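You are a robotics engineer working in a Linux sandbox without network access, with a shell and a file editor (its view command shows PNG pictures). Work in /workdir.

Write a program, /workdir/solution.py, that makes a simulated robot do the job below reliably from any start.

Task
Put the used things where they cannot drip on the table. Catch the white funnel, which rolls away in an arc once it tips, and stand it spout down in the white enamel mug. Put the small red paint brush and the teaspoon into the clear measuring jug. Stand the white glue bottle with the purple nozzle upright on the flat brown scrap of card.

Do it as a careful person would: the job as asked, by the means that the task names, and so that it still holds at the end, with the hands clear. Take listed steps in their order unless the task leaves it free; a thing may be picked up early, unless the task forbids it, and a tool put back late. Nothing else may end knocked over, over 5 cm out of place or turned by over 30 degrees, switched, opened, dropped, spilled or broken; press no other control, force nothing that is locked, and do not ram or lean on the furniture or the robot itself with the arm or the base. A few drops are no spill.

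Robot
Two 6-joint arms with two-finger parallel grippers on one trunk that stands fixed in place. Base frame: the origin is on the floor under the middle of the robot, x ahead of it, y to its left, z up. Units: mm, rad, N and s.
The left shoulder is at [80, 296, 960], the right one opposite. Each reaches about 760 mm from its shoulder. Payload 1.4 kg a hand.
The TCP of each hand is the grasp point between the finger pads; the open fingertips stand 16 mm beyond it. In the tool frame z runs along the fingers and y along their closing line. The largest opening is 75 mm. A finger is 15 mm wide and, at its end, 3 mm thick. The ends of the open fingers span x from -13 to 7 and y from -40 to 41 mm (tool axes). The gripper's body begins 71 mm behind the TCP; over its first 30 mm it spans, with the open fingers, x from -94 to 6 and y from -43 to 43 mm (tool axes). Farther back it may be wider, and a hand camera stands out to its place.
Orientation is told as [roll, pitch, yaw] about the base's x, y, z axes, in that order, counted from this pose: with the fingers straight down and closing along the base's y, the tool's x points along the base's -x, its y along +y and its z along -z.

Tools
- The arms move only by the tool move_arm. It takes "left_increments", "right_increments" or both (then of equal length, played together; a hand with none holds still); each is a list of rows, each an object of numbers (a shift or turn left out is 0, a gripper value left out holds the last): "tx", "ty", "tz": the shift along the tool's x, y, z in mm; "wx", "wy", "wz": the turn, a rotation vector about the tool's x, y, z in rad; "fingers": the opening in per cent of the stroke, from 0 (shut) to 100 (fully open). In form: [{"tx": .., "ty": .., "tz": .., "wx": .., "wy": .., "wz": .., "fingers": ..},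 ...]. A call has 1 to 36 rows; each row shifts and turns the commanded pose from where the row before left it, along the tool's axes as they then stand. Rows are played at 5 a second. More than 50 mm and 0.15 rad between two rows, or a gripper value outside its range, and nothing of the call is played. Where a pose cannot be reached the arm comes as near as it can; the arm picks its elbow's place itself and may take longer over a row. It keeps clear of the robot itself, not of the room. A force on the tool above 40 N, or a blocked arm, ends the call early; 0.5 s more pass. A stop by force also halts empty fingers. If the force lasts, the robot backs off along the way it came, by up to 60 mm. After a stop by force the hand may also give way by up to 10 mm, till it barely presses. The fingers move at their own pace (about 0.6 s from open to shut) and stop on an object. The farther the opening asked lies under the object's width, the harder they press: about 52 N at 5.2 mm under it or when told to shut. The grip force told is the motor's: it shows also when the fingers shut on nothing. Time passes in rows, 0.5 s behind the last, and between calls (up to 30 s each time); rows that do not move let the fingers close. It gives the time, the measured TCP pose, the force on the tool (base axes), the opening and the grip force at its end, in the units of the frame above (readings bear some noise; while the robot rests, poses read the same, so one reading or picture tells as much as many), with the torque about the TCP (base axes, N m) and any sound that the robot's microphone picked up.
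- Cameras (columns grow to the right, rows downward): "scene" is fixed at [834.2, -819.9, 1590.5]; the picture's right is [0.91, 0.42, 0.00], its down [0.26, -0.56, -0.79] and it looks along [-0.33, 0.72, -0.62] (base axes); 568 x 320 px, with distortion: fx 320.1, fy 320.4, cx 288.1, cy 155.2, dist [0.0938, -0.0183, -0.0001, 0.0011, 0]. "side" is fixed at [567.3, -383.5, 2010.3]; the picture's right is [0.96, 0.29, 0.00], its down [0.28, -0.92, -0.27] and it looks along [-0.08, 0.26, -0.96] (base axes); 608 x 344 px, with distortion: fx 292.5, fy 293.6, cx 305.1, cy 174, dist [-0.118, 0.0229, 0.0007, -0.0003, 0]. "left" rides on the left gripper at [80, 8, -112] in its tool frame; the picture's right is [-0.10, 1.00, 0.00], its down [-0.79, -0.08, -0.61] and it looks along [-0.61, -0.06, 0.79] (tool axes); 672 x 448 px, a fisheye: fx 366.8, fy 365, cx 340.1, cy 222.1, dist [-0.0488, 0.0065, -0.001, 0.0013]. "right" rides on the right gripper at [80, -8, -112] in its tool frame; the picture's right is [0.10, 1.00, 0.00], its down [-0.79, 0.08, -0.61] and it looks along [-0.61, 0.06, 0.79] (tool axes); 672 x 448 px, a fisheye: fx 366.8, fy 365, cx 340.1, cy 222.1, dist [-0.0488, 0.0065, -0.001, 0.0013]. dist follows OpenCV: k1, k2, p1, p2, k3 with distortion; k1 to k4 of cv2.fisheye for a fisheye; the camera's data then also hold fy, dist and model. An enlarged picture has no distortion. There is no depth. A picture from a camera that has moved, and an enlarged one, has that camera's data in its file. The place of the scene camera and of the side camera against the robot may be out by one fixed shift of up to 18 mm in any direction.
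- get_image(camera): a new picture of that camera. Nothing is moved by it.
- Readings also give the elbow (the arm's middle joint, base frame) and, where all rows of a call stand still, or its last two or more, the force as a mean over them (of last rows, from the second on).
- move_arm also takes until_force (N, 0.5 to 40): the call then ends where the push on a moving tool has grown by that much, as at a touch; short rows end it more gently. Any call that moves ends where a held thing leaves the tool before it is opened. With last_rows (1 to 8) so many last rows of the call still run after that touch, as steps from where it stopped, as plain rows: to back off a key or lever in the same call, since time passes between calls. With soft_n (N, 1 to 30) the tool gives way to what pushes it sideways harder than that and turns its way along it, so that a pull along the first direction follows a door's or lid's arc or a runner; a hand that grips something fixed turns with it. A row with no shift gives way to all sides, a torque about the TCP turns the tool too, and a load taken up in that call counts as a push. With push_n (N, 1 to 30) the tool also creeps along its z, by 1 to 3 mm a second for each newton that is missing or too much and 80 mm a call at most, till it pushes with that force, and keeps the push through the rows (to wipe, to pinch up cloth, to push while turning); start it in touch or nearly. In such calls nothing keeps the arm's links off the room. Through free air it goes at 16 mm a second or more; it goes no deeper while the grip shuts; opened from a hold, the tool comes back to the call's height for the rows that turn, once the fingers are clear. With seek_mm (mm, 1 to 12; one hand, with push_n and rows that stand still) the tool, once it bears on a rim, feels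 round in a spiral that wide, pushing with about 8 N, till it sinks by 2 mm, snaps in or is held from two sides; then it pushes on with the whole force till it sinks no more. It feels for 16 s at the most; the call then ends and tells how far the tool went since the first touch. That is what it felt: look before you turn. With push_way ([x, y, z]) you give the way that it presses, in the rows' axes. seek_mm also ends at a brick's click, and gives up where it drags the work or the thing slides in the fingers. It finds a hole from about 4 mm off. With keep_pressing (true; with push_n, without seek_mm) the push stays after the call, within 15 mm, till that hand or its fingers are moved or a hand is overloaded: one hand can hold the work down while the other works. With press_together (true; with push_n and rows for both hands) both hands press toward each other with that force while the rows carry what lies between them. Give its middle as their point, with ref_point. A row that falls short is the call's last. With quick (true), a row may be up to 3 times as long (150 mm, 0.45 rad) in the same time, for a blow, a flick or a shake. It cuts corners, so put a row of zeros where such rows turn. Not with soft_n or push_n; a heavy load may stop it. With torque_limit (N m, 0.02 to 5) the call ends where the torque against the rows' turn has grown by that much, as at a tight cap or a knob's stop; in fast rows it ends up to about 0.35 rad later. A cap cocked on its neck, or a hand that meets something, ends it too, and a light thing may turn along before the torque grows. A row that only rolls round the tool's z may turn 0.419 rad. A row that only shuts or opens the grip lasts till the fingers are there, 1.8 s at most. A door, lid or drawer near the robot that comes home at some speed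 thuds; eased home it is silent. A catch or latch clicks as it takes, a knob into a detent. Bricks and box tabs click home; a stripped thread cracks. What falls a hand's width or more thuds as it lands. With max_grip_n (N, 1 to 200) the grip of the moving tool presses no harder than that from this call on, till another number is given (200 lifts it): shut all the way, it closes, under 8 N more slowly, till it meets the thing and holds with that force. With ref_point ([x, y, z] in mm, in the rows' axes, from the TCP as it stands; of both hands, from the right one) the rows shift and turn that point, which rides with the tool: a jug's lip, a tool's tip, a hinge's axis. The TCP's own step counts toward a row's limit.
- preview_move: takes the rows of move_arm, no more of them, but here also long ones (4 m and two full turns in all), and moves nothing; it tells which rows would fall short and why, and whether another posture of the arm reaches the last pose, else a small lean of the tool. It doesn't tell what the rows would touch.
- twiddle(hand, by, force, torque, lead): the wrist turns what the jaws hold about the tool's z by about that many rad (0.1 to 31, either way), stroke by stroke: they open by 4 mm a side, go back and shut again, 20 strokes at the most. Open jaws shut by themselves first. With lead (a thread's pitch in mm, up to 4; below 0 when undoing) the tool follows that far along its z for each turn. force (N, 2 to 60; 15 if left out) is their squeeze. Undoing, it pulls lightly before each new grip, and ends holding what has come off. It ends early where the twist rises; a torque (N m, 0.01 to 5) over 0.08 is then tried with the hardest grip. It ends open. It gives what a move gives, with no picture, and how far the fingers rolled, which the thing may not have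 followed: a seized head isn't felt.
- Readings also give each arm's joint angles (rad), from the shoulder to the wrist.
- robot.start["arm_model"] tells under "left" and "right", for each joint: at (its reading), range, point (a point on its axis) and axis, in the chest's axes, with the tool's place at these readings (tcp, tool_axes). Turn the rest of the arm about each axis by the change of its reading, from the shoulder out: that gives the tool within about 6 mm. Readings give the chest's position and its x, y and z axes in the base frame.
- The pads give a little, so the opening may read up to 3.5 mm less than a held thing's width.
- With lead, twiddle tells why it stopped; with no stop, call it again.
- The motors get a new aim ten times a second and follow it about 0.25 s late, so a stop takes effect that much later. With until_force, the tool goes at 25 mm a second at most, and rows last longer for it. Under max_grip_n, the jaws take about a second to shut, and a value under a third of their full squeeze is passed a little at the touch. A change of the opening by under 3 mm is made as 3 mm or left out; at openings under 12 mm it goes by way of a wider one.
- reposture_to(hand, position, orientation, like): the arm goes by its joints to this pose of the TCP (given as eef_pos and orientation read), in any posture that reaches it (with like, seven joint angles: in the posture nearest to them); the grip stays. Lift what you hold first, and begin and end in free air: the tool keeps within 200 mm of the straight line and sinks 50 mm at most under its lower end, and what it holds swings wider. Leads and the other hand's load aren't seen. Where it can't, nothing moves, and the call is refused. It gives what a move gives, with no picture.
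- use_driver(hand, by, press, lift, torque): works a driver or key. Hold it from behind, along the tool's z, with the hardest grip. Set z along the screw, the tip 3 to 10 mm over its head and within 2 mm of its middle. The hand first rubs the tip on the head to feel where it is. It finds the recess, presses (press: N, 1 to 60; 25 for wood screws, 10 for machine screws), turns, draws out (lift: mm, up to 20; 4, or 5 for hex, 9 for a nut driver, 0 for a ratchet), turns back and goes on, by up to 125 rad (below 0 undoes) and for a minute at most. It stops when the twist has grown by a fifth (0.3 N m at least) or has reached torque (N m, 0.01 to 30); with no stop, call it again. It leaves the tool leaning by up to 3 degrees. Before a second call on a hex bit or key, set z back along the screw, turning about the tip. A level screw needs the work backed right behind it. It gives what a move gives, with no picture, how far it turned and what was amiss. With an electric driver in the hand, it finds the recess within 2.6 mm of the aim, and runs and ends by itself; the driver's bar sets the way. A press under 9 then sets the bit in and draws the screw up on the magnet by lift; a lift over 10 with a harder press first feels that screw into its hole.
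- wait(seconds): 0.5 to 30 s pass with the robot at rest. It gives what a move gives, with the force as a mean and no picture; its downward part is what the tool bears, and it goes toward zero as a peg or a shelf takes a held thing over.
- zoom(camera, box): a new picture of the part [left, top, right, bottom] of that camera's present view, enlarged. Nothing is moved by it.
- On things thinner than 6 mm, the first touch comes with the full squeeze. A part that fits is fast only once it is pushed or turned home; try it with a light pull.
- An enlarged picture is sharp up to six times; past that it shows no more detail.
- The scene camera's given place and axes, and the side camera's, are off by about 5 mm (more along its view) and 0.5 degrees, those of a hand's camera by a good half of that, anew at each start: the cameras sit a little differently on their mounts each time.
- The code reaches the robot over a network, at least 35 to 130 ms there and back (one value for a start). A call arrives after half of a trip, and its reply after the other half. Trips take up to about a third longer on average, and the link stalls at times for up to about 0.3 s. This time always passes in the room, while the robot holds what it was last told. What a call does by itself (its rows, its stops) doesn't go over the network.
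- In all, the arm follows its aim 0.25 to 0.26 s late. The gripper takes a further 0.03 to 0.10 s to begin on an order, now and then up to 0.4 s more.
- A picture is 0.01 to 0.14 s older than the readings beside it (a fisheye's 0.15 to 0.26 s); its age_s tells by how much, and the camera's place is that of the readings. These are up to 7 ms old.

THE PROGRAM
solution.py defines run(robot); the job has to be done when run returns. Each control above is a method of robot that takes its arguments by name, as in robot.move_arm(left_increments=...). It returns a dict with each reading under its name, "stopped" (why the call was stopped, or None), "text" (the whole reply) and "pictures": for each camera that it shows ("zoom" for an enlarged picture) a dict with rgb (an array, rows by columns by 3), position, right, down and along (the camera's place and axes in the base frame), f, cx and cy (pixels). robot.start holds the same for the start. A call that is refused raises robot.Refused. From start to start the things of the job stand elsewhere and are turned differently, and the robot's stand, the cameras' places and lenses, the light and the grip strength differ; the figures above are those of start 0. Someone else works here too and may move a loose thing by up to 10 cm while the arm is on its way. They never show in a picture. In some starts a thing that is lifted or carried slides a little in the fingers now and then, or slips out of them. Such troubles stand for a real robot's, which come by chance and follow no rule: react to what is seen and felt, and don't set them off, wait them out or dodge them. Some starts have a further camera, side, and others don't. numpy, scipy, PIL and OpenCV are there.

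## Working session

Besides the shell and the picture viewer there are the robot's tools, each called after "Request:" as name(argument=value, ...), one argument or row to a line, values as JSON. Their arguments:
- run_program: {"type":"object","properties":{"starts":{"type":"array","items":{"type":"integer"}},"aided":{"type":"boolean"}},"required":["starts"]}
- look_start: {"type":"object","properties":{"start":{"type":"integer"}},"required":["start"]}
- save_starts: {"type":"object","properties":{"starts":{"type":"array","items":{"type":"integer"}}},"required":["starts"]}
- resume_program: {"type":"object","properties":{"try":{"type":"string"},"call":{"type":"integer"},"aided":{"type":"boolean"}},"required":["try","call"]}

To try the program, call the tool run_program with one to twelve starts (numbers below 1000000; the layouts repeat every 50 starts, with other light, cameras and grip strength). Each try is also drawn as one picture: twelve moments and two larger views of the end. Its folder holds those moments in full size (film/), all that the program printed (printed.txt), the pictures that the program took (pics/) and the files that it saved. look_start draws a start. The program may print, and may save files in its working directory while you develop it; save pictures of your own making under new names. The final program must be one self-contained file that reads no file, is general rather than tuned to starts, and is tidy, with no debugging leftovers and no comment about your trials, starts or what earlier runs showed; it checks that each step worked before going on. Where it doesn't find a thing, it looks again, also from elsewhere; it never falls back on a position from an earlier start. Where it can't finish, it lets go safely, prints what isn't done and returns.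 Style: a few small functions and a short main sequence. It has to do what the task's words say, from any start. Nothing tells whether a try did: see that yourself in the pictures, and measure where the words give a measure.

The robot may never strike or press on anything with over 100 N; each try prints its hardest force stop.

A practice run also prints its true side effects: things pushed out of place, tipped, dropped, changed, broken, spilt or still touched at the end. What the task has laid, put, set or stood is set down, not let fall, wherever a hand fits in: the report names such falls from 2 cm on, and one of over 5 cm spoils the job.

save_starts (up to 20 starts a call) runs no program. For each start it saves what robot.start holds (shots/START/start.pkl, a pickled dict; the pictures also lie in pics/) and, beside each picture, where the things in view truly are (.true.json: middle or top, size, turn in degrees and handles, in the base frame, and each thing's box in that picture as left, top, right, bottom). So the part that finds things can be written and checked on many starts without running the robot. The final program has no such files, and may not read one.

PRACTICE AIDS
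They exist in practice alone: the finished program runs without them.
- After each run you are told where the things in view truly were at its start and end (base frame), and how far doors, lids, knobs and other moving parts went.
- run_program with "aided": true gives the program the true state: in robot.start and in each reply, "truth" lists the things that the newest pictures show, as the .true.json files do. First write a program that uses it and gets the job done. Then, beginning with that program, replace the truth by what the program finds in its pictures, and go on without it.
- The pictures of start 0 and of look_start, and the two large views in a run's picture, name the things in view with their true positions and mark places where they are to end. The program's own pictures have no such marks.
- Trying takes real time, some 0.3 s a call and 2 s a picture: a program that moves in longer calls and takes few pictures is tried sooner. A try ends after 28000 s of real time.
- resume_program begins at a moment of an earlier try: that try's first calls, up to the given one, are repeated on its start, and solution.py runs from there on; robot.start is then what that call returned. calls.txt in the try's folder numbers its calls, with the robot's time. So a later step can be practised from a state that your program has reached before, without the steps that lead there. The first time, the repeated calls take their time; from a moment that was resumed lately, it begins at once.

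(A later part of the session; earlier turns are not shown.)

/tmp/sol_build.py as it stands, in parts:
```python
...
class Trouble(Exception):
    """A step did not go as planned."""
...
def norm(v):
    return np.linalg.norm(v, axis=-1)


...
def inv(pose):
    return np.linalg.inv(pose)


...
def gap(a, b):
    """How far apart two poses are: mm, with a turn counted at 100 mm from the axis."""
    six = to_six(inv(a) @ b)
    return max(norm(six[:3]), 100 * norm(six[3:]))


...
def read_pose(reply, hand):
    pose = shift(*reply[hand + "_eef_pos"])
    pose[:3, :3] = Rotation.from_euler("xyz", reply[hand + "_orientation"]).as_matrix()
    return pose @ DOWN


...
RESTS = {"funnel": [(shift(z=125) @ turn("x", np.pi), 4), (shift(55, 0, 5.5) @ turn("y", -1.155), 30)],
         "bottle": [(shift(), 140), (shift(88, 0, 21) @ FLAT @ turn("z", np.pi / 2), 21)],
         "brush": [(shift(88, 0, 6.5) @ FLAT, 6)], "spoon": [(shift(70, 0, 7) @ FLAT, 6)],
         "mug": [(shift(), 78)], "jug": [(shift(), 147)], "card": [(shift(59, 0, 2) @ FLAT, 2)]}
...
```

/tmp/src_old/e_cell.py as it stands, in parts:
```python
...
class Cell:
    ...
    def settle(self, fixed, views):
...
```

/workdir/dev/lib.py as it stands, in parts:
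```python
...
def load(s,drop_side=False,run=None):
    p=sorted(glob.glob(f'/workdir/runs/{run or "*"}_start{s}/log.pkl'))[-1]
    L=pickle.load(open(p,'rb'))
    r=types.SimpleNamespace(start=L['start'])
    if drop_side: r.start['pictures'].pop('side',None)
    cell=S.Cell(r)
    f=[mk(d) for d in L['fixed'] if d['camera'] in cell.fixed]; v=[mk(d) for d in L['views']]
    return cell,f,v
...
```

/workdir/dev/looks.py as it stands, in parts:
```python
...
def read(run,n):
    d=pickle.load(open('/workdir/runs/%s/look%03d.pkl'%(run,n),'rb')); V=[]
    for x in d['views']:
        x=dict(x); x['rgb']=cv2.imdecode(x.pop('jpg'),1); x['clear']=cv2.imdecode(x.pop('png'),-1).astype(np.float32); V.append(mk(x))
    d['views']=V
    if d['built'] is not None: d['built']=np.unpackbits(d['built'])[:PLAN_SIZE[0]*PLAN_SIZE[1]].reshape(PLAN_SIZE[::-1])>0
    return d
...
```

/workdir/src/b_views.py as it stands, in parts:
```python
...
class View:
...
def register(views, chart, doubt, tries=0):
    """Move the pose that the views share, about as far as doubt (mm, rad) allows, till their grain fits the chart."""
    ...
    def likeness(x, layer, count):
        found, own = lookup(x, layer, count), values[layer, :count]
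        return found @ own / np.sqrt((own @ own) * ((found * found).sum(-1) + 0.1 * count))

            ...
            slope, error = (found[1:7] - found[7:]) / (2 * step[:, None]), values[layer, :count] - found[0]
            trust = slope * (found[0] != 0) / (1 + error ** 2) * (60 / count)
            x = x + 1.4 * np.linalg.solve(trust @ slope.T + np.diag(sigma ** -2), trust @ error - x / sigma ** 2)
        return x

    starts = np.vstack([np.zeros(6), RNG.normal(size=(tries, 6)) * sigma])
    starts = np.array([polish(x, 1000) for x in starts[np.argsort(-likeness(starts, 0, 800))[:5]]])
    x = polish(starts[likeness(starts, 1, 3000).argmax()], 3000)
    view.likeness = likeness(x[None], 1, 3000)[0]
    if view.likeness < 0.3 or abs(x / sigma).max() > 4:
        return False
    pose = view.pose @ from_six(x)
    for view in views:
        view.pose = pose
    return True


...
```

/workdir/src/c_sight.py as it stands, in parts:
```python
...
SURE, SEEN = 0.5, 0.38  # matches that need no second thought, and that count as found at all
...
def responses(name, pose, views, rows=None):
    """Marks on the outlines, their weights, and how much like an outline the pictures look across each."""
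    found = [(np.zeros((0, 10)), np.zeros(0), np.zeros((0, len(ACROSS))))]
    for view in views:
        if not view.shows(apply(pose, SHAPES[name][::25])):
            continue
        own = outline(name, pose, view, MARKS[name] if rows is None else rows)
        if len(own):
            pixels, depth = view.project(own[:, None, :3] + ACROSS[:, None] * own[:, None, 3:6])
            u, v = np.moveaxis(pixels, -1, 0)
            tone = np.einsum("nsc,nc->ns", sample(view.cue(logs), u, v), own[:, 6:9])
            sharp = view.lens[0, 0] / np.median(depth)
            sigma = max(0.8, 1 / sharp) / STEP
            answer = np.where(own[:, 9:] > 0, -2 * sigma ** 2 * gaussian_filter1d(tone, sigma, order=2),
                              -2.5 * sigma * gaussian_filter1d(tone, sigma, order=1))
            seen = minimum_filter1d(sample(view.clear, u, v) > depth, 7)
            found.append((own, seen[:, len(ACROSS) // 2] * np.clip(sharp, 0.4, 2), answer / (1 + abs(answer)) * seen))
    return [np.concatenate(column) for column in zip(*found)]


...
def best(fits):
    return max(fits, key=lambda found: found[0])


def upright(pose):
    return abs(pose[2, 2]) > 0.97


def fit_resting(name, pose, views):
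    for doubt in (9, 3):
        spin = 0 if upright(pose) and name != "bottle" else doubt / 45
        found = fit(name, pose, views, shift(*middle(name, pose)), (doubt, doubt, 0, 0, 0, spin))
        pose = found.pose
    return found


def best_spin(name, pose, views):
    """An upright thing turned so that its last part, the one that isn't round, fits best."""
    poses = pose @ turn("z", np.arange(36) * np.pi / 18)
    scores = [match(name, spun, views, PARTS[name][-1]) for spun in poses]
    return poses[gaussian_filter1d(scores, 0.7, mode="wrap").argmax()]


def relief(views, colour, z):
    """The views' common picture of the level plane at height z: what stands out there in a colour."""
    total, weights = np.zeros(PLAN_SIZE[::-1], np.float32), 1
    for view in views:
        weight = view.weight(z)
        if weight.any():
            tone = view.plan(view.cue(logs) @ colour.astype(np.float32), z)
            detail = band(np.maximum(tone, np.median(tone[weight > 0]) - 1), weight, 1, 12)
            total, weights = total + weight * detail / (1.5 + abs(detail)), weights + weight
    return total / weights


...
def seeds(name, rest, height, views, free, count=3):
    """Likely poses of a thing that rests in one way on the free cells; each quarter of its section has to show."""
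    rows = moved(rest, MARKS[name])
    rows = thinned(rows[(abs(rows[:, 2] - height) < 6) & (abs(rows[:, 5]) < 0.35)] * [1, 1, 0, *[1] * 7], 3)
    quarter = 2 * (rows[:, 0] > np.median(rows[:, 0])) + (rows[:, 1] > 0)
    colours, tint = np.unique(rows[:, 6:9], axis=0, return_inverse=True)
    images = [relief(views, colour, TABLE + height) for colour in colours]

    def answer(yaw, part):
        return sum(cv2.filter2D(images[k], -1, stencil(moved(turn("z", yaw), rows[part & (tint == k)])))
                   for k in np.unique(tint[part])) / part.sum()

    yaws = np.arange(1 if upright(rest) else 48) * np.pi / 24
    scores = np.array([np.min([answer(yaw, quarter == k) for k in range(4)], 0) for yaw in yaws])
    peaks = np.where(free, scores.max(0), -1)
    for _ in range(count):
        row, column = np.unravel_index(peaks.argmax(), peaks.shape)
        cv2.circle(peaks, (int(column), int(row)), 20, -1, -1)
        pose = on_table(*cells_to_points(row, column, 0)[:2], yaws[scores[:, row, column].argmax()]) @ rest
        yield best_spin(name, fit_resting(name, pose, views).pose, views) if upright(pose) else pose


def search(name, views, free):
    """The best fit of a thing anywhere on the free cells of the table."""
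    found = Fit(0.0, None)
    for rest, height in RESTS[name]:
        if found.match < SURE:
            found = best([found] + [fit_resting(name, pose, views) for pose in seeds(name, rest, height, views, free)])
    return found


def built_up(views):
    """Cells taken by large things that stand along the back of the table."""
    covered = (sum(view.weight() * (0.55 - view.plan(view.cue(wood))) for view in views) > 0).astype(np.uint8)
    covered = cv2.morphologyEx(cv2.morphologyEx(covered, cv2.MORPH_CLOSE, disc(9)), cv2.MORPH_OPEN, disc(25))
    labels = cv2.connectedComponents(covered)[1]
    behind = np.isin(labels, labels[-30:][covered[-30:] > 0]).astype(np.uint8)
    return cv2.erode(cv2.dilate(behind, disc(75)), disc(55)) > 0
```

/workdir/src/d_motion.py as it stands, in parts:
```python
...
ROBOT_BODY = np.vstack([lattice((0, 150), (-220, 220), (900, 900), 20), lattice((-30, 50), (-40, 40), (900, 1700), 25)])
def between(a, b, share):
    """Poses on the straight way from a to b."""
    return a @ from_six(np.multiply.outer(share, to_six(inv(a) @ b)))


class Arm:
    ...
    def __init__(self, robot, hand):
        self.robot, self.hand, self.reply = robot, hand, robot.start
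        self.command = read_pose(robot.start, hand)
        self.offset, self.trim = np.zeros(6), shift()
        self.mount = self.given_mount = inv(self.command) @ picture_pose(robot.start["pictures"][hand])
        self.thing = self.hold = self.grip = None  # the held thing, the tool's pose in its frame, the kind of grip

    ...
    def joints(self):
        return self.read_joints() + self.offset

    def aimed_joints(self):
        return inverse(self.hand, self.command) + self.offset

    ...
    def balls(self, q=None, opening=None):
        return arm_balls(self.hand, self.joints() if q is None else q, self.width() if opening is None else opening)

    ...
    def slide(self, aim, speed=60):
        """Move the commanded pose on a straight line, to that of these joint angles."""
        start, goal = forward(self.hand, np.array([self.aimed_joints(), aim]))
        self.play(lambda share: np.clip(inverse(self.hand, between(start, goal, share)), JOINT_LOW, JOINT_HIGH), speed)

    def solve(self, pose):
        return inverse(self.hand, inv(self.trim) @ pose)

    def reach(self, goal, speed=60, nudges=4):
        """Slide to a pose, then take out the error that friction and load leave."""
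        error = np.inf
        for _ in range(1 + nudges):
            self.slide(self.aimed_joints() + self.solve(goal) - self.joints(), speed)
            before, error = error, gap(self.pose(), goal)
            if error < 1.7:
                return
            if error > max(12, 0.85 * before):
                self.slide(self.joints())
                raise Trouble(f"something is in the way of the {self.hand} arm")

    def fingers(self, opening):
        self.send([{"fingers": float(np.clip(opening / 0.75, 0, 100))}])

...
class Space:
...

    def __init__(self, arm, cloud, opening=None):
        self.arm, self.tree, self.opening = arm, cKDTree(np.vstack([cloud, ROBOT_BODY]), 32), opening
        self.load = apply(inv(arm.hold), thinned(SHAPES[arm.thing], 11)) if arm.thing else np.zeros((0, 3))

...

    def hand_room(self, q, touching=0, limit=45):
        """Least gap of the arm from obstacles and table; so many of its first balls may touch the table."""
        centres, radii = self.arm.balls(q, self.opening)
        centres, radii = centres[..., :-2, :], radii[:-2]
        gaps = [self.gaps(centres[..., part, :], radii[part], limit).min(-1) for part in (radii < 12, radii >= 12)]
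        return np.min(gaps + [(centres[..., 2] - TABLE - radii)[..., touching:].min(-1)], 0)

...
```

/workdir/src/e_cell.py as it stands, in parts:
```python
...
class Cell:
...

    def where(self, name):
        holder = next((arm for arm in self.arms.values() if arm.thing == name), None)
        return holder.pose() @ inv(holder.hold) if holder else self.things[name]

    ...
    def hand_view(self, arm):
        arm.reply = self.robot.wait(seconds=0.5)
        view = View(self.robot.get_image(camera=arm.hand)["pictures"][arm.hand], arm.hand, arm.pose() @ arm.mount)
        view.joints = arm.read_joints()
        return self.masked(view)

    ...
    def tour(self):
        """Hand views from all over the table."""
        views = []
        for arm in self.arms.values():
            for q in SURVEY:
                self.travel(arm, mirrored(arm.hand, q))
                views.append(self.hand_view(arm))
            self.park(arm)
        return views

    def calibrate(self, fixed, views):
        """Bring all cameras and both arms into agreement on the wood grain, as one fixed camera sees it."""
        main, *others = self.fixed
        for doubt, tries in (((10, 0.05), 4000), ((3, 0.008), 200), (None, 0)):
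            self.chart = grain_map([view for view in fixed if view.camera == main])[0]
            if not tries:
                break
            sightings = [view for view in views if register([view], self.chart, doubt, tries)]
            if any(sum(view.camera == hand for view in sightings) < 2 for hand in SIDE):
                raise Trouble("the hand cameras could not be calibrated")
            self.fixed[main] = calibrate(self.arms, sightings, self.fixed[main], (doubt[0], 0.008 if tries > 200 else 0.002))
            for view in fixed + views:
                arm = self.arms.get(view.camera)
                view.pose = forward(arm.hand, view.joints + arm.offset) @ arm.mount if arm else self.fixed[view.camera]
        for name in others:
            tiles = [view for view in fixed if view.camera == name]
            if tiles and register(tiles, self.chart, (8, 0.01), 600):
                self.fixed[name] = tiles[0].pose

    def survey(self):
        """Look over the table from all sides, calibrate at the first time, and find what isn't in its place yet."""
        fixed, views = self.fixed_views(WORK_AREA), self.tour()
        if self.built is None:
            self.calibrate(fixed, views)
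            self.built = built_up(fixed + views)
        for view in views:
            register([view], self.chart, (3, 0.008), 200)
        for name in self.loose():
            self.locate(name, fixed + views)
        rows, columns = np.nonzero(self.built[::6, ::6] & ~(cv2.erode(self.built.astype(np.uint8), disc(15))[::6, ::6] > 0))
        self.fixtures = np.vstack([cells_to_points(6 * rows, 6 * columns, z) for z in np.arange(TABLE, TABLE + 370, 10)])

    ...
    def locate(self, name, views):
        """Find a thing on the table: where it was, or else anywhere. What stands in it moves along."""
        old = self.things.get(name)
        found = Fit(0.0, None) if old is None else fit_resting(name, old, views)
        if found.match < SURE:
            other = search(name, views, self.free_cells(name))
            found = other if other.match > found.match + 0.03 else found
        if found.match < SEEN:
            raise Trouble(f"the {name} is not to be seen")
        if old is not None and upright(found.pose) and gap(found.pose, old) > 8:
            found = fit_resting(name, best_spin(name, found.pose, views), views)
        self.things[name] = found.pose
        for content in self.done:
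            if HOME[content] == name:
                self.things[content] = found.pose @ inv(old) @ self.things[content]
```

```bash
cd /workdir && ls runs/014_start23 | head -20 && cut -c1-170 runs/014_start23/log.txt | grep -v "own view" | sed -n 1,140p
```

```text
calls.txt
film
film.png
log.txt
look001.pkl
look002.pkl
look003.pkl
look004.pkl
look005.pkl
look006.pkl
look007.pkl
look008.pkl
look009.pkl
look010.pkl
look011.pkl
look012.pkl
look013.pkl
look014.pkl
look015.pkl
look016.pkl
  11   10     route 1
  20   14     route 1
  24   17     route 1
  30   20     route 1
  36   24     route 1
  39   27     route 1
  45   29     route 1
  53   34     route 1
  58   37     route 1
  63   40     route 1
  70   44     route 1
  72   47     route 1
  78   56 survey dumped 1 22
  78   61    locate funnel 0.67 first 0.61 false 0.23 [570 -86.6 917] err [-6.5 -0.0 0.5] true tilt 0 yaw -103.0 low 0
  78   63    locate mug 0.62 first 0.55 false 0.19 [602 304 921] err [-7.6 -3.3 -0.0] true tilt 0 yaw -97.0 low 0
  78   67    locate jug 0.57 first 0.53 false 0.53 [671 -268 958] err [-8.9 0.2 1.5] true tilt 0 yaw -178.0 low 0
  78   70    locate bottle 0.58 first 0.27 false 0.13 [469 220 955] err [-6.9 -2.0 0.5] true tilt 0 yaw 70.0 low 0
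  78   76    locate brush 0.67 first 0.67 false 0.37 [438 -424 887] err [-6.7 1.5 -0.5] true tilt 0 yaw -66.0 low 0
  78   80    locate spoon 0.61 first 0.61 false 0.36 [459 -232 887] err [-8.3 -0.3 -0.6] true tilt 0 yaw 173.0 low 0
  78   84    locate card 0.67 first 0.67 false 0.51 [722 89.2 882] err [-6.7 -0.6 1.4] true tilt 0 yaw -90.0 low 0
  78   84 DELIVER funnel
  78   84 CHOOSE funnel
  78   86  plan funnel right by_spout 0 31.99 tool z [0.8 0.2 -0.5] [0.1 0.9 -0.4] down [473 -44.5 1141] [-0.7 0.7 0.2]
  78   86 TAKE ('right', 'by_spout', None)
 109   94     fingers r 60 60.00
 109   94     route 1
 116  101   look 2 take sight 4 l [-3.1 -2.6 0.1] r [-1.9 -1.3 -1.3]
 116  102    locate funnel 0.70 first 0.10 false 0.18 moved 58.6 err [-7.1 -0.7 0.5] true tilt 0 yaw -105.0 low 0
 116  102 !! TROUBLE in take : the funnel has moved
 116  102 LET_GO
 118  103     fingers r 60 60.00
 120  105     route 1
 126  114   look 3 run update 14 l [-3.7 -2.7 -0.5] r [-2.9 1.1 0.7]
 126  114    locate funnel 0.66  moved 0.0 err [-7.1 -0.7 0.5] true tilt 0 yaw -105.0 low 0
 126  114    locate mug 0.62  moved 0.8 err [-8.1 -3.9 -0.0] true tilt 0 yaw -97.0 low 0
 126  115    locate jug 0.59  moved 0.3 err [-9.2 0.1 1.5] true tilt 0 yaw -178.0 low 0
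 126  115    locate bottle 0.65  moved 0.7 err [-7.3 -2.5 0.5] true tilt 0 yaw 70.0 low 0
 126  115    locate brush 0.68  moved 1.0 err [-6.5 0.5 -0.5] true tilt 0 yaw -66.0 low 0
 126  115    locate spoon 0.66  moved 1.3 err [-7.0 -0.8 -0.6] true tilt 0 yaw 173.0 low 0
 126  115    locate card 0.58  moved 0.0 err [-6.7 -0.6 1.4] true tilt 0 yaw -90.0 low 0
 126  115 DELIVER funnel
 126  115 CHOOSE funnel
 126  117  plan funnel right by_spout 0 31.99 tool z [0.8 0.3 -0.5] [0.2 0.9 -0.3] down [472 -23.2 1149] [-0.7 0.7 0.2]
 126  117 TAKE ('right', 'by_spout', None)
 130  119     fingers r 60 60.00
 130  119     route 1
 136  126   look 4 take sight 4 l [-4.3 -2.7 -0.7] r [-0.9 -1.9 -1.9]
 136  126    locate funnel 0.71  moved 0.0 err [-7.1 -0.7 0.5] true tilt 0 yaw -105.0 low 0
 138  127     reach r [0.3 -0.5 0.4] gap 0.7 bias [-0.2 0.9 -0.9 -0.4 0.5 0.2]
 141  131   look 5 take sight 4 l [-3.7 -2.6 -1.4] r --
 141  131    locate funnel 0.63  moved 1.6 err [-6.5 -2.2 0.5] true tilt 0 yaw -105.0 low 0
 144  133     reach r [-0.6 -1.1 -1.0] gap 1.6 bias [-0.4 0.9 -0.7 0.2 0.6 0.1]
 145  133     fingers r 0 16.10
 145  133 LIFT
 148  135     reach r [0.8 -0.0 2.0] gap 2.2 bias [0.0 -0.5 -1.1 -0.3 -0.1 0.4]
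 150  139   look 6 deliver lift 4 l [-5.1 -2.4 -0.8] r [-2.1 -2.0 -3.4]
 150  139    hold funnel w 16.10 m 0.69 change [-0.2 -0.0 0.7] [1.2 0.7 1.0] err [-7.0 -1.1 0.0] true tilt 1 yaw -105.0 low 46 est tilt 179
 150  139 CARRY
 150  140  plan funnel right by_spout 0 32.00 tool z [0.8 0.3 -0.5] [0.2 0.9 -0.2] down [440 -70.0 1152] [-0.7 0.7 0.2]
 150  140     route 1
 157  144     reach r [0.5 0.2 0.5] gap 0.7 bias [-0.3 -0.2 -0.3 -0.0 1.0 0.4]
 160  148   look 7 carry check_way 4 l [-3.9 -3.3 -1.2] r [0.6 -1.5 -1.5]
 160  148    hold funnel w 14.80 m 0.53 change [14.0 -0.3 9.4] [0.7 -0.4 -0.7] err [-5.7 1.9 2.7] true tilt 96 yaw -143.0 low 186 est tilt 81
 160  149  plan funnel right by_spout 0 32.00 tool z [0.3 0.9 -0.2] [0.3 1.0 -0.1] down [449 -13.7 1158] [-0.7 0.7 0.2]
 160  149     route 1
 163  151     reach r [0.5 0.2 -0.3] gap 0.6 bias [-0.1 0.7 -0.1 -0.1 -0.0 0.2]
 165  155   look 8 carry check_way 4 l [-4.5 -2.6 -0.8] r [0.4 -2.1 -2.4]
 165  155    hold funnel w 14.80 m 0.56 change [-0.8 -0.8 -2.5] [0.4 -0.7 0.5] err [-6.3 0.3 -0.2] true tilt 99 yaw -148.0 low 184 est tilt 80
 168  157     reach r [-1.4 -0.3 -0.1] gap 1.4 bias [0.0 0.7 -0.7 -0.7 0.4 0.6]
 168  157 HAND_OVER
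 168  158  plan funnel left by_rim mug 21.69 tool z [0.3 -1.0 -0.1] [0.4 -0.1 -0.9] down [603 312 887] [0.0 0.0 1.0]
 168  158 TAKE ('left', 'by_rim', 'mug')
 171  160     fingers l 42 42.00
 171  160     route 1
 177  167   look 9 take sight 4 l -- r [0.4 -2.7 -3.1]
 177  167    hold funnel w 14.80 m 0.50 change [0.6 1.5 2.4] [-0.0 1.7 0.9] err [-6.8 2.0 1.7] true tilt 99 yaw -147.0 low 186 est tilt 79
 179  168     reach l [0.6 0.6 -0.7] gap 1.1 bias [-0.4 0.5 -0.3 -0.8 0.5 -0.6]
 181  172   look 10 take sight 4 l -- r [0.6 -2.2 -3.3]
 181  172    hold funnel w 14.80 m 0.53 change [-0.1 0.2 -0.1] [-0.2 -0.1 0.1] err [-6.3 2.5 2.1] true tilt 99 yaw -147.0 low 187 est tilt 79
 183  174     reach l [1.5 -0.0 0.6] gap 1.6 bias [-0.4 0.7 -0.7 -0.4 0.7 -0.0]
 185  175     fingers l 0 6.10
 185  175 LET_GO
 186  175     fingers r 60 60.30
 188  177     route 1
 195  185   look 11 deliver hand_over 4 l -- r [-2.9 1.6 1.1]
 195  186    hold funnel w 5.80 m 0.47 0.44 0.46 0.31 0.23 0.24 0.24 0.18 0.22 change [-5.6 3.5 3.4] [0.3 3.6 0.5] err [-6.5 1.6 -2.4] true tilt 106 yaw -147.0 low 189 es
 195  186 CARRY
 195  186  plan funnel left by_rim mug 32.00 tool z [0.3 -0.9 -0.1] [0.4 0.1 -0.9] down [603 312 887] [-0.0 0.0 1.0]
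 195  187     route 1
 205  193     reach l [-0.2 0.0 -0.4] gap 0.5 bias [0.2 0.2 -0.0 -0.2 0.2 -0.5]
 207  198   look 12 carry check_way 5 l [-1.1 -2.3 -0.2] r [-3.8 1.2 0.7]
 207  198    hold funnel w 5.20 m 0.52 change [-6.0 -1.1 2.3] [-1.2 5.0 -1.7] err [-10.0 -3.6 -0.9] true tilt 174 yaw -31.0 low 90 est tilt 7
 207  198    locate mug 0.59  moved 0.7 err [-8.2 -3.2 -0.0] true tilt 0 yaw -97.0 low 0
 210  200     reach l [0.4 -0.7 -2.4] gap 2.5 bias [-0.3 0.6 -0.8 0.2 0.5 -0.1]
 210  200 SET_DOWN ('left', 'by_rim', 'mug')
 214  202     reach l [-0.3 -0.2 2.3] gap 2.4 bias [-0.1 -1.1 0.5 -0.6 0.2 -0.1]
 216  207   look 13 set_down check_way 5 l [-1.4 -2.1 -0.4] r [-4.2 1.2 0.6]
 216  207    hold funnel w 5.20 m 0.46 0.47 0.39 0.26 0.39 0.29 0.32 0.29 0.22 change [0.3 -0.0 0.2] [-0.3 0.2 -0.2] err [-9.3 -3.9 -0.4] true tilt 179 yaw -31.0 low 24 e
 216  208    locate mug 0.45 first 0.45 false 0.17 moved 0.1 err [-8.2 -3.3 -0.0] true tilt 0 yaw -97.0 low 0
 220  210     reach l [0.1 -0.1 1.4] gap 1.4 bias [-0.1 -0.9 0.3 -0.8 0.2 0.0]
 221  211 LET_GO
 222  211     fingers l 42 42.30
 224  212     route 1
 231  217   look 14 deliver in_place 4 l [-3.4 -2.2 -0.7] r [-4.3 1.6 0.7]
 231  218 IN_PLACE funnel True best 0.52 err [-7.5 -2.4 0.1] true tilt 180 yaw -31.0 low 4 est tilt 0
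 234  225   look 15 run update 14 l [-4.5 -2.3 -0.4] r [-3.7 2.3 -0.7]
 234  225    locate jug 0.58  moved 0.1 err [-9.1 0.1 1.5] true tilt 0 yaw -178.0 low 0
 234  225    locate bottle 0.65  moved 0.0 err [-7.3 -2.5 0.5] true tilt 0 yaw 70.0 low 0
 234  225    locate brush 0.69  moved 1.1 err [-6.9 1.5 -0.5] true tilt 0 yaw -66.0 low 0
 234  225    locate spoon 0.65  moved 0.2 err [-6.8 -0.8 -0.6] true tilt 0 yaw 173.0 low 0
 234  225    locate card 0.61  moved 0.0 err [-6.7 -0.6 1.4] true tilt 0 yaw -90.0 low 0
 234  225 DELIVER brush
 234  225 CHOOSE brush
 234  227  plan brush right by_handle jug 29.69 tool z [0.2 -0.4 -0.9] [0.8 -0.3 -0.5] down [700 -286 888] [0.1 0.1 1.0]
 234  227 TAKE ('right', 'by_handle', 'jug')
 238  228     fingers r 55 55.40
 238  228     route 1
 246  233   look 16 take sight 4 l [-3.1 -2.4 -2.0] r [2.1 0.9 0.5]
 246  233    locate brush 0.71  moved 0.9 err [-6.3 1.0 -0.5] true tilt 0 yaw -66.0 low 0
 249  234     reach r [0.1 0.5 2.1] gap 2.2 bias [-0.2 0.6 -0.3 0.2 -0.0 0.2]
 251  238   look 17 take sight 4 l [-3.8 -2.5 -1.9] r [2.6 2.1 0.0]
 251  238    locate brush 0.71  moved 0.2 err [-6.3 0.7 -0.5] true tilt 0 yaw -66.0 low 0
 254  239     reach r [1.2 0.5 -1.0] gap 1.7 bias [-0.3 0.9 -0.4 0.1 0.2 -0.1]
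 255  239     fingers r 0 23.60
 255  239 LIFT
 258  242     reach r [-0.7 -1.7 -0.2] gap 1.9 bias [-0.5 -0.3 -0.9 -0.1 -0.1 -0.3]
 260  247   look 18 deliver lift 4 l [-3.3 -2.6 -2.6] r [1.9 2.4 -0.3]
 260  247    hold brush w 23.60 m 0.70 change [2.1 0.4 -1.1] [0.2 -0.9 -0.1] err [-6.7 1.2 0.9] true tilt 1 yaw -65.0 low 48 est tilt 89
 260  247 CARRY
 260  248  plan brush right by_handle jug 31.58 tool z [0.2 -0.4 -0.9] [0.9 0.0 -0.4] down [675 -268 888] [0.0 0.0 1.0]
 260  248     route 2
 270  254     reach r [-0.8 0.0 -0.9] gap 1.2 bias [-0.3 2.4 -4.1 1.7 0.2 0.4]
 272  259   look 19 carry check_way 5 l [-3.6 -2.8 -2.8] r --
 272  259    hold brush w 23.60 m 0.66 change [-0.6 0.2 0.3] [0.8 1.1 0.1] err [-6.3 -1.3 4.0] true tilt 94 yaw 0.0 low 162 est tilt 4
 272  259    locate jug 0.57  moved 0.8 err [-9.8 0.5 1.5] true tilt 0 yaw -178.0 low 0
 275  261     reach r [-0.8 0.3 1.1] gap 1.4 bias [-0.2 0.4 -2.7 0.3 0.5 -0.1]
 275  261 SET_DOWN ('right', 'by_handle', 'jug')
 280  264     reach r [-0.1 0.3 0.2] gap 0.5 bias [-0.0 0.6 -1.1 0.3 -0.0 -0.0]
 282  269   look 20 set_down check_way 5 l [-2.4 -2.9 -4.0] r --
 282  269    hold brush w 23.60 m 0.46 0.38 0.47 0.39 0.24 0.26 0.15 0.30 0.22 change [0.1 0.3 0.3] [0.6 -0.6 0.3] err [-5.6 -0.9 4.0] true tilt 91 yaw 40.0 low 24 est ti
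```

```bash
cd /workdir && cat dev/looks.py dev/t_crop.py dev/t_seek.py; sed -n 1,40p dev/lib.py
```

```text
from lib import *
def read(run,n):
    d=pickle.load(open('/workdir/runs/%s/look%03d.pkl'%(run,n),'rb')); V=[]
    for x in d['views']:
        x=dict(x); x['rgb']=cv2.imdecode(x.pop('jpg'),1); x['clear']=cv2.imdecode(x.pop('png'),-1).astype(np.float32); V.append(mk(x))
    d['views']=V
    if d['built'] is not None: d['built']=np.unpackbits(d['built'])[:PLAN_SIZE[0]*PLAN_SIZE[1]].reshape(PLAN_SIZE[::-1])>0
    return d
if __name__=='__main__':
    out=[]
    for n in map(int,sys.argv[2].split(',')):
        d=read(sys.argv[1],n); cams=sys.argv[3].split(',') if len(sys.argv)>3 else None
        for v in d['views']:
            if cams and v.camera not in cams: continue
            im=np.ascontiguousarray(v.rgb)
            if len(sys.argv)>4:
                for name in sys.argv[4].split(','):
                    a=[a for a in d['arms'].values() if a['thing']==name]; P=a[0]['pose']@inv(a[0]['hold']) if a else d['things'][name]
                    for q in v.project(outline(name,P,v,MARKS[name])[:,:3])[0]: cv2.circle(im,tuple(map(int,np.round(q))),1,(0,255,0),-1)
            im=cv2.resize(im,(600,345),interpolation=cv2.INTER_AREA); cv2.putText(im,'%d %s'%(n,v.camera),(5,18),0,0.6,(255,255,0),2); out.append(im)
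    save('/tmp/a.png',sheet(out[:12],3))
from looks import *
out=[]; name=sys.argv[1]
for spec in sys.argv[2:]:
    run,ns=spec.split(':')
    for n in map(int,ns.split(',')):
        d=read(run,n); a=[a for a in d['arms'].values() if a['thing']==name]; P=a[0]['pose']@inv(a[0]['hold']) if a else d['things'][name]
        for v in d['views']:
            p,dep=v.project(apply(P,SHAPES[name]))
            if dep.min()<10 or ((p>0)&(p<v.rgb.shape[1::-1])).all(1).mean()<0.2: continue
            if v.camera in SIDE and dep.mean()<300: im=cv2.resize(v.rgb[:,200:780],(300,300))
            else: im=draw(v,name,P,crop=300)[0]
            cv2.putText(im,'%d %s %.2f'%(n,v.camera,match(name,P,[v])),(5,18),0,0.55,(255,255,0),2); out.append(im)
save('/tmp/a.png',sheet(out[:30],6))
from lib import *
for s in STARTS[int(sys.argv[1])::2]:
    V=cached(s); o=[]
    if len(sys.argv)>2: V=[v for v in V if v.camera in sys.argv[2].split(',')]
    t=time.time(); cell=load(s)[0]; cell.built=built_up(V)
    for name in PARTS:
        try:
            cell.locate(name,V); p=cell.things[name]; T=true_pose(s,name)@RESTS[name][0][0]
            o.append('%s %.2f d%.0f a%.0f'%(name[:3],match(name,p,V),norm(middle(name,p)-middle(name,T)),np.degrees(norm(to_six(inv(p)@T)[3:]))))
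        except Trouble as e: o.append(str(e))
    print(s,' | '.join(o),'%.0fs'%(time.time()-t),flush=True)
import pickle, json, glob, time, sys, types, os
def build(extra=()):
    src=''.join(open(f).read() for f in sorted(glob.glob('/workdir/src/*.py')))
    m=types.ModuleType('sol'); m.__file__='/tmp/sol_build.py'; open('/tmp/sol_build.py','w').write(src)
    exec(compile(src,'/tmp/sol_build.py','exec'),m.__dict__); sys.modules['sol']=m
    return m
S=build()
globals().update({k:v for k,v in S.__dict__.items() if not k.startswith('__')})
STARTS=[0,2,4,9,11,12,24,25,30,33,38,44]
def mk(d):
    v=object.__new__(S.View); v.__dict__.update(d); v.cues={}
    if 'open' in d: v.clear=v.__dict__.pop('open')*np.float32(3000)
    return v
def load(s,drop_side=False,run=None):
    p=sorted(glob.glob(f'/workdir/runs/{run or "*"}_start{s}/log.pkl'))[-1]
    L=pickle.load(open(p,'rb'))
    r=types.SimpleNamespace(start=L['start'])
    if drop_side: r.start['pictures'].pop('side',None)
    cell=S.Cell(r)
    f=[mk(d) for d in L['fixed'] if d['camera'] in cell.fixed]; v=[mk(d) for d in L['views']]
    return cell,f,v
def truth(s):
    out={}
    for p in glob.glob(f'/workdir/shots/{s%50}/pics/*.true.json'):
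        for t in json.load(open(p))['things']: out[t['name']]=t
    return out
OFF={'funnel':10,'enamel mug':16,'measuring jug':14.5}
NAMES={'funnel':'funnel','mug':'enamel mug','jug':'measuring jug','bottle':'glue bottle','brush':'paint brush','spoon':'teaspoon','card':'scrap card'}
def true_pose(s,name):
    t=truth(s)[NAMES[name]]; y=np.radians(t['yaw']); o=OFF.get(t['name'],0)
    return S.on_table(t['centre'][0]-o*np.cos(y),t['centre'][1]-o*np.sin(y),y)
def save(path,img):
    cv2.imwrite(path,np.clip(img,0,255).astype(np.uint8)[...,::-1] if img.ndim==3 else np.clip(img,0,255).astype(np.uint8))
def sheet(imgs,cols,w=None):
    if w: imgs=[cv2.resize(i,(w,int(i.shape[0]*w/i.shape[1])),interpolation=cv2.INTER_AREA) for i in imgs]
    imgs=[np.dstack([i]*3) if i.ndim==2 else i for i in imgs]
    H=max(i.shape[0] for i in imgs); W=max(i.shape[1] for i in imgs); rows=(len(imgs)+cols-1)//cols
    out=np.zeros((rows*H,cols*W,3),np.uint8)
    for k,i in enumerate(imgs): out[k//cols*H:k//cols*H+i.shape[0],k%cols*W:k%cols*W+i.shape[1]]=np.clip(i,0,255)
    return out
```

```bash
cd /workdir && cut -c1-200 runs/014_start23/log.txt | grep -v "own view" | sed -n '141,330p' | grep -v "route\|locate \(jug\|bottle\|card\)" | cut -c1-190
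```

```text
 286  272     reach r [0.5 -0.6 3.2] gap 3.3 bias [-0.1 1.0 -1.7 0.2 0.3 -0.3]
 288  273 LET_GO
 288  274     fingers r 55 54.60
 296  280   look 21 deliver in_place 4 l [-2.9 -3.4 -3.3] r [-2.9 1.2 1.6]
 300  288   look 22 deliver in_place 14 l [-2.4 -4.0 -4.2] r [-3.4 1.9 0.7]
 300  294 IN_PLACE brush True best 0.46 err [-5.5 -1.7 -0.2] true tilt 106 yaw 3.0 low 3 est tilt 16
 308  303   look 23 run update 14 l [-3.3 -3.7 -3.4] r [-3.3 1.3 -0.3]
 308  303    locate spoon 0.65  moved 0.1 err [-6.8 -0.9 -0.6] true tilt 0 yaw 173.0 low 0
 308  303 DELIVER spoon
 308  303 CHOOSE spoon
 308  306  plan spoon right by_handle 50 24.32 tool z [0.6 -0.0 -0.8] [0.2 -0.5 -0.8] down [450 -107 888] [0.3 -1.0 0.0]
 308  306 TAKE ('right', 'by_handle', None)
 314  308     fingers r 32 31.60
 319  313   look 24 take sight 4 l [-3.1 -3.2 -3.1] r [-1.2 0.1 0.9]
 319  313    locate spoon 0.67  moved 2.9 err [-4.0 -0.2 -0.6] true tilt 0 yaw 173.0 low 0
 322  314     reach r [-3.8 -0.5 -1.2] gap 4.0 bias [-0.3 0.7 -0.9 0.4 0.5 -0.7]
 325  317   look 25 take sight 4 l [-3.5 -2.7 -2.6] r [-1.0 0.6 0.6]
 325  317    locate spoon 0.72  moved 1.6 err [-4.6 -1.6 -0.6] true tilt 0 yaw 173.0 low 0
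 331  320     reach r [-3.2 -0.3 -2.0] gap 3.8 bias [-0.0 1.4 0.0 1.4 0.2 0.4]
 332  320     fingers r 0 1.30
 332  320 !! TROUBLE in take : the fingers missed the spoon
 332  320 LET_GO
 333  320     fingers r 32 32.40
 341  329   look 26 run update 14 l [-3.8 -3.0 -2.4] r [-3.2 2.7 2.4]
 341  329    locate spoon 0.57  moved 6.7 err [-8.6 -0.4 -0.6] true tilt 18 yaw 174.0 low -4
 341  329 DELIVER spoon
 341  329 CHOOSE spoon
 341  332  plan spoon right by_handle 50 24.33 tool z [0.6 -0.1 -0.8] [0.3 0.5 -0.8] down [440 -515 888] [0.4 0.9 0.0]
 341  332 TAKE ('right', 'by_handle', None)
 346  333     fingers r 32 32.40
 352  337   look 27 take sight 4 l [-3.7 -3.3 -2.8] r [-1.3 1.8 1.1]
 352  337    locate spoon 0.63  moved 1.8 err [-8.1 1.5 -0.6] true tilt 18 yaw 174.0 low -4
 355  338     reach r [-4.5 -1.0 -1.8] gap 5.0 bias [-0.3 0.7 -0.4 0.2 0.6 -0.3]
 357  341   look 28 take sight 4 l [-3.6 -3.0 -2.6] r [-1.5 2.3 0.7]
 357  341    locate spoon 0.70  moved 1.9 err [-6.5 0.1 -0.6] true tilt 18 yaw 174.0 low -4
 364  344     reach r [-2.3 -0.5 -1.9] gap 3.1 bias [-0.3 1.7 0.2 -0.3 -0.7 -0.1]
 365  345     fingers r 0 7.60
 365  345 LIFT
 368  347     reach r [-1.4 0.9 -1.6] gap 2.3 bias [0.1 -0.7 -0.7 0.1 -0.2 0.2]
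 370  351   look 29 deliver lift 4 l [-4.0 -2.8 -2.2] r [-1.3 0.5 -0.2]
 370  351    hold spoon w 7.60 m 0.68 change [0.9 1.3 1.9] [1.0 3.1 0.8] err [-7.3 0.6 -0.4] true tilt 13 yaw 170.0 low 47 est tilt 93
 370  351 CARRY
 370  352  plan spoon right by_handle 50 29.77 tool z [0.6 -0.1 -0.8] [0.3 0.6 -0.8] down [434 -514 888] [0.4 0.9 0.0]
 376  356     reach r [1.6 -0.4 0.4] gap 1.7 bias [-0.1 1.3 -1.6 0.6 0.7 -0.3]
 379  360   look 30 carry check_way 5 l [-3.3 -2.7 -2.9] r [1.4 0.1 0.3]
 379  360    hold spoon w 7.60 m 0.69 change [0.4 -0.6 -0.2] [0.5 -0.5 -0.6] err [-7.3 -1.4 -0.1] true tilt 12 yaw -114.0 low 42 est tilt 90
 380  361     reach r [-0.7 0.6 0.5] gap 1.1 bias [0.1 1.1 -1.5 0.7 0.3 -0.3]
 380  361 SET_DOWN ('right', 'by_handle', None)
 382  362     reach r [-0.9 -0.4 -0.7] gap 1.3 bias [0.1 0.9 -1.2 0.5 -0.3 -0.1]
 384  366   look 31 set_down check_way 4 l [-2.7 -2.9 -3.8] r [1.7 -0.2 -0.4]
 384  366    hold spoon w 7.60 m 0.61 change [-1.5 0.7 -5.1] [0.1 -3.5 -0.6] err [-7.1 -1.3 1.9] true tilt 12 yaw -114.0 low 12 est tilt 86
 388  368     reach r [-0.5 -0.4 1.2] gap 1.4 bias [0.2 0.9 -0.8 0.6 -0.6 0.3]
 390  369 LET_GO
 391  370     fingers r 32 31.60
 399  381   look 32 run update 14 l [-3.0 -3.1 -4.0] r [-3.1 1.6 2.0]
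 399  381    locate spoon 0.61  moved 1.0 err [-6.4 -1.6 0.4] true tilt 18 yaw -114.0 low -4
 399  381 DELIVER spoon
 399  381 CHOOSE spoon
 399  384  plan spoon right by_handle jug 12.20 tool z [-0.0 -0.4 -0.9] [0.8 -0.2 -0.5] down [683 -294 908] [0.2 0.2 0.9]
 399  384 TAKE ('right', 'by_handle', 'jug')
 404  385     fingers r 32 31.60
 410  392   look 33 take sight 4 l [-2.8 -2.4 -4.0] r [3.0 1.2 0.1]
 410  392    locate spoon 0.57  moved 1.5 err [-6.0 -0.3 0.4] true tilt 18 yaw -114.0 low -4
 414  394     reach r [0.5 0.0 2.9] gap 3.0 bias [-0.3 1.0 -1.3 1.0 0.1 0.3]
 416  398   look 34 take sight 4 l [-3.1 -2.4 -3.8] r [3.7 3.2 -0.2]
 416  398    locate spoon 0.60  moved 0.4 err [-6.3 -0.4 0.4] true tilt 18 yaw -114.0 low -4
 422  402     reach r [-2.4 0.4 -2.8] gap 3.7 bias [-0.2 2.1 0.5 2.3 0.8 0.2]
 423  403     fingers r 0 0.00
 423  403 !! TROUBLE in take : the fingers missed the spoon
 423  403 LET_GO
 424  404     fingers r 32 31.80
 433  415   look 35 run update 14 l [-2.3 -2.5 -4.5] r [-3.7 1.6 2.4]
 433  416    locate spoon 0.60  moved 4.4 err [-8.0 -1.0 0.4] true tilt 18 yaw -118.0 low -4
 433  416 DELIVER spoon
 433  416 CHOOSE spoon
 433  418  plan spoon right by_handle jug 0.60 tool z [0.0 -0.4 -0.9] [0.8 0.5 -0.3] down [673 -232 908] [0.0 -0.1 1.0]
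 433  418 TAKE ('right', 'by_handle', 'jug')
 437  419     fingers r 32 31.90
 444  426   look 36 take sight 4 l [-2.6 -2.7 -4.8] r [2.3 2.0 0.5]
 444  426    locate spoon 0.57  moved 1.6 err [-9.1 -0.8 0.4] true tilt 18 yaw -118.0 low -4
 447  427     reach r [0.7 -0.9 3.6] gap 3.7 bias [-0.3 0.9 -0.7 0.5 -0.4 0.1]
 449  431   look 37 take sight 4 l [-3.1 -2.8 -4.3] r [3.1 4.3 0.6]
 449  431    locate spoon 0.59  moved 1.4 err [-8.9 -2.1 0.4] true tilt 18 yaw -118.0 low -4
 456  434     reach r [-0.5 -0.6 -3.1] gap 3.2 bias [-2.1 3.1 0.1 -2.0 -0.7 -0.3]
 457  435     fingers r 0 7.80
 457  435 LIFT
 460  437     reach r [0.3 -1.2 1.4] gap 1.9 bias [-0.1 -0.3 -1.4 0.7 -0.2 -0.0]
 462  440   look 38 deliver lift 4 l [-2.9 -2.8 -3.9] r [3.2 4.1 -0.6]
 462  440    hold spoon w 7.80 m 0.63 change [13.8 0.8 13.9] [-0.4 -11.8 2.0] err [-7.6 -0.1 -1.7] true tilt 20 yaw -118.0 low 14 est tilt 77
 462  440 CARRY
 462  441  plan spoon right by_handle jug 23.65 tool z [-0.0 -0.4 -0.9] [0.8 0.0 -0.6] down [710 -284 899] [0.1 0.1 1.0]
 471  446     reach r [-1.8 -0.7 5.2] gap 5.5 bias [-0.1 1.3 -2.9 0.9 0.2 0.4]
 474  450   look 39 carry check_way 5 l [-3.0 -3.0 -4.3] r --
 474  450    hold spoon w 7.80 m 0.40 0.36 0.27 0.34 0.20 0.30 0.12 0.25 0.16 change [3.0 -0.1 -2.7] [-0.6 2.4 0.7] err [-9.1 1.2 -2.3] true tilt 103 yaw -20.0 low 166 est tilt 10
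 477  452     reach r [0.2 0.6 -5.4] gap 5.4 bias [0.1 0.3 -2.2 0.6 -0.3 -0.2]
 477  452 SET_DOWN ('right', 'by_handle', 'jug')
 482  455     reach r [-0.8 0.2 -1.0] gap 1.3 bias [-0.0 1.5 -1.9 0.9 0.2 0.4]
 484  460   look 40 set_down check_way 5 l [-2.6 -3.1 -4.4] r [-1.6 1.3 -1.9]
 484  460    hold spoon w 7.80 m 0.39 0.41 0.38 0.32 0.21 0.33 0.22 0.31 0.17 change [3.5 -0.1 2.9] [0.3 -10.6 -0.7] err [-1.1 1.7 -5.6] true tilt 93 yaw -63.0 low 39 est tilt 10
 491  464 !! TROUBLE in reach : something is in the way of the right arm
 491  464 CARRY
 491  464 !! TROUBLE in carry : no way to bring the spoon to its goal
 491  464 CARRY
 491  465 !! TROUBLE in carry : no way to bring the spoon to its goal
 491  465 CARRY
 491  465 !! TROUBLE in carry : no way to bring the spoon to its goal
 491  465 CARRY
 491  465 !! TROUBLE in carry : no way to bring the spoon to its goal
 491  465 CARRY
 491  466 !! TROUBLE in carry : no way to bring the spoon to its goal
 491  466 CARRY
 491  466 !! TROUBLE in carry : no way to bring the spoon to its goal
 491  466 CARRY
 491  466 !! TROUBLE in carry : no way to bring the spoon to its goal
 491  466 CARRY
 491  467 !! TROUBLE in carry : no way to bring the spoon to its goal
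 491  467 CARRY
 491  467 !! TROUBLE in carry : no way to bring the spoon to its goal
 491  467 CARRY
 491  467 !! TROUBLE in carry : no way to bring the spoon to its goal
 491  467 CARRY
 491  468 !! TROUBLE in carry : no way to bring the spoon to its goal
 491  468 Traceback (most recent call last):
  File "solution.py", line 1397, in run
    try: _run(_Robot(robot))
         ~~~~^^^^^^^^^^^^^^^
  File "solution.py", line 1313, in run
    recover(cell)
    ~~~~~~~^^^^^^
  File "solution.py", line 1282, in recover
    set_down(cell, carry(cell, arm, handy(arm.thing, arm)))
                   ~~~~~^^^^^^^^^^^^^^^^^^^^^^^^^^^^^^^^^^
  File "solution.py", line 1355, in g
    try: r=f(*a,**k)
           ~^^^^^^^^
  File "solution.py", line 1196, in carry
    raise Trouble(f"no way to bring the {arm.thing} to its goal")
<run_path>.Trouble: no way to bring the spoon to its goal
```

```bash
cd /workdir && cp -r src /tmp/src_014 && python - <<'EOF'
import re
def sub(path, old, new):
    s=open(path).read(); assert s.count(old)==1,(path,old,s.count(old)); open(path,'w').write(s.replace(old,new))
# ---- motion
s=open('src/d_motion.py').read()
a=s.index('    def reach(self'); b=s.index('    def fingers(self')
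s=s[:a]+'''    def nudge(self, goal, speed):
        """Slide by what is missing to a pose, so that the command keeps its lead against friction and load."""
        self.slide(self.aimed_joints() + self.solve(goal) - self.joints(), speed)

    def reach(self, goal, speed=60, within=6, nudges=1):
        """Go to a pose in short stages and take out the error that is left. If something blocks the way, go back."""
        start, stages = self.aimed_joints(), int(gap(self.pose(), goal) / 55) + 1
        for pose in between(self.pose(), goal, np.minimum(np.arange(1, stages + nudges + 1) / stages, 1)):
            self.nudge(pose, speed)
            if gap(self.pose(), goal) < within:
                return
            if norm((self.command - read_pose(self.reply, self.hand))[:3, 3]) > 32 + 45 * (self.thing == "bottle"):
                self.slide(start)
                raise Trouble(f"something is in the way of the {self.hand} arm")

'''+s[b:]
s=s.replace('''    def __init__(self, arm, cloud, opening=None):
        self.arm, self.tree, self.opening = arm, cKDTree(np.vstack([cloud, ROBOT_BODY]), 32), opening''','''    def __init__(self, arm, cloud):
        self.arm, self.tree = arm, cKDTree(np.vstack([cloud, ROBOT_BODY]), 32)''')
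s=s.replace('def hand_room(self, q, touching=0, limit=45):','def hand_room(self, q, opening=None, touching=0, limit=45):').replace('self.arm.balls(q, self.opening)','self.arm.balls(q, opening)')
open('src/d_motion.py','w').write(s)

# ---- cell
sub('src/e_cell.py','''    def where(self, name):
        holder = next((arm for arm in self.arms.values() if arm.thing == name), None)
        return holder.pose() @ inv(holder.hold) if holder else self.things[name]''','''    def holder(self, name):
        return next((arm for arm in self.arms.values() if arm.thing == name), None)

    def where(self, name):
        arm = self.holder(name)
        return arm.pose() @ inv(arm.hold) if arm else self.things[name]''')
sub('src/e_cell.py','''                views.append(self.hand_view(arm))
''','''                views.append(self.hand_view(arm))
                if self.chart is not None:
                    register(views[-1:], self.chart, (5, 0.015), 600)
''')
sub('src/e_cell.py','''            self.calibrate(fixed, views)
            self.built = built_up(fixed + views)
        for view in views:
            register([view], self.chart, (3, 0.008), 200)
''','''            self.calibrate(fixed, views)
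            self.built = built_up(fixed + views)
''')
sub('src/e_cell.py','''        for name in others:
            tiles =''','''        for view in views:
            register([view], self.chart, (3, 0.008), 200)
        for name in others:
            tiles =''')

# ---- sight
sub('src/c_sight.py','''        yield best_spin(name, fit_resting(name, pose, views).pose, views) if upright(pose) else pose
''','''        yield pose
''')
sub('src/c_sight.py','''def relief(views''','''def settle(name, pose, views):
    """A thing on the table fitted from a rough place; if it stands, its turn is found too."""
    for _ in range(2 * upright(pose)):
        pose = fit_resting(name, best_spin(name, pose, views), views).pose
    return fit_resting(name, pose, views)


def relief(views''')
sub('src/c_sight.py','''    for rest, height in RESTS[name]:
        if found.match < SURE:
            found = best([found] + [fit_resting(name, pose, views) for pose in seeds(name, rest, height, views, free)])
    return found''','''    for rest, height in RESTS[name]:
        for pose in seeds(name, rest, height, views, free):
            found = best([found, settle(name, pose, views)])
            if found.match > SURE + 0.06:
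                break
        if found.match > SURE:
            break
    return found''')
sub('src/e_cell.py','''            found = fit_resting(name, best_spin(name, found.pose, views), views)''','''            found = settle(name, found.pose, views)''')
sub('src/b_views.py','''    view.likeness = likeness(x[None], 1, 3000)[0]
    if view.likeness < 0.3 or''','''    if likeness(x[None], 1, 3000)[0] < 0.3 or''')
EOF
export OMP_NUM_THREADS=1; (python dev/t_seek.py 0 > /tmp/s0.txt 2>&1 &) ; python dev/t_seek.py 1 > /tmp/s1.txt 2>&1; sleep 5; cat /tmp/s0.txt /tmp/s1.txt
```

```text
0 fun 0.63 d2 a4 | mug 0.62 d2 a2 | jug 0.60 d5 a4 | bot 0.55 d2 a178 | bru 0.64 d5 a1 | spo 0.53 d5 a1 | car 0.64 d1 a179 24s
4 fun 0.68 d5 a1 | mug 0.65 d5 a3 | jug 0.55 d6 a5 | bot 0.60 d4 a177 | bru 0.63 d8 a0 | spo 0.52 d6 a0 | car 0.68 d5 a179 24s
11 fun 0.65 d8 a4 | mug 0.59 d6 a5 | jug 0.58 d9 a3 | bot 0.57 d7 a179 | bru 0.69 d9 a0 | spo 0.65 d7 a1 | car 0.69 d8 a1 25s
24 fun 0.61 d11 a5 | mug 0.62 d10 a2 | jug 0.58 d14 a5 | bot 0.51 d9 a2 | bru 0.65 d14 a1 | spo 0.59 d13 a1 | car 0.67 d11 a179 24s
30 fun 0.65 d9 a2 | mug 0.63 d8 a1 | jug 0.58 d10 a1 | bot 0.47 d8 a177 | bru 0.65 d9 a1 | spo 0.56 d7 a0 | car 0.69 d10 a179 32s
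38 fun 0.66 d9 a3 | mug 0.60 d8 a2 | jug 0.59 d12 a1 | bot 0.57 d7 a3 | bru 0.62 d9 a1 | spo 0.58 d8 a1 | car 0.67 d10 a179 18s
2 fun 0.67 d1 a2 | mug 0.55 d2 a3 | jug 0.59 d2 a0 | bot 0.56 d2 a180 | bru 0.66 d3 a0 | spo 0.67 d2 a1 | car 0.60 d2 a1 25s
9 fun 0.68 d6 a1 | mug 0.62 d8 a5 | jug 0.57 d6 a5 | bot 0.56 d5 a177 | bru 0.65 d7 a0 | spo 0.68 d7 a2 | car 0.69 d9 a0 23s
12 fun 0.67 d8 a2 | mug 0.55 d8 a0 | jug 0.57 d8 a1 | bot 0.47 d7 a177 | bru 0.71 d10 a0 | spo 0.59 d8 a1 | car 0.68 d9 a179 31s
25 fun 0.65 d11 a3 | mug 0.58 d15 a2 | jug 0.56 d8 a0 | bot 0.59 d16 a0 | bru 0.66 d8 a1 | spo 0.58 d11 a1 | car 0.56 d14 a2 23s
33 fun 0.65 d14 a6 | mug 0.64 d11 a2 | jug 0.57 d14 a4 | bot 0.57 d9 a1 | bru 0.68 d13 a0 | spo 0.62 d12 a2 | car 0.69 d15 a0 24s
44 fun 0.67 d3 a1 | mug 0.62 d3 a2 | jug 0.59 d2 a1 | bot 0.56 d3 a179 | bru 0.60 d6 a0 | spo 0.56 d3 a1 | car 0.67 d4 a180 21s
```

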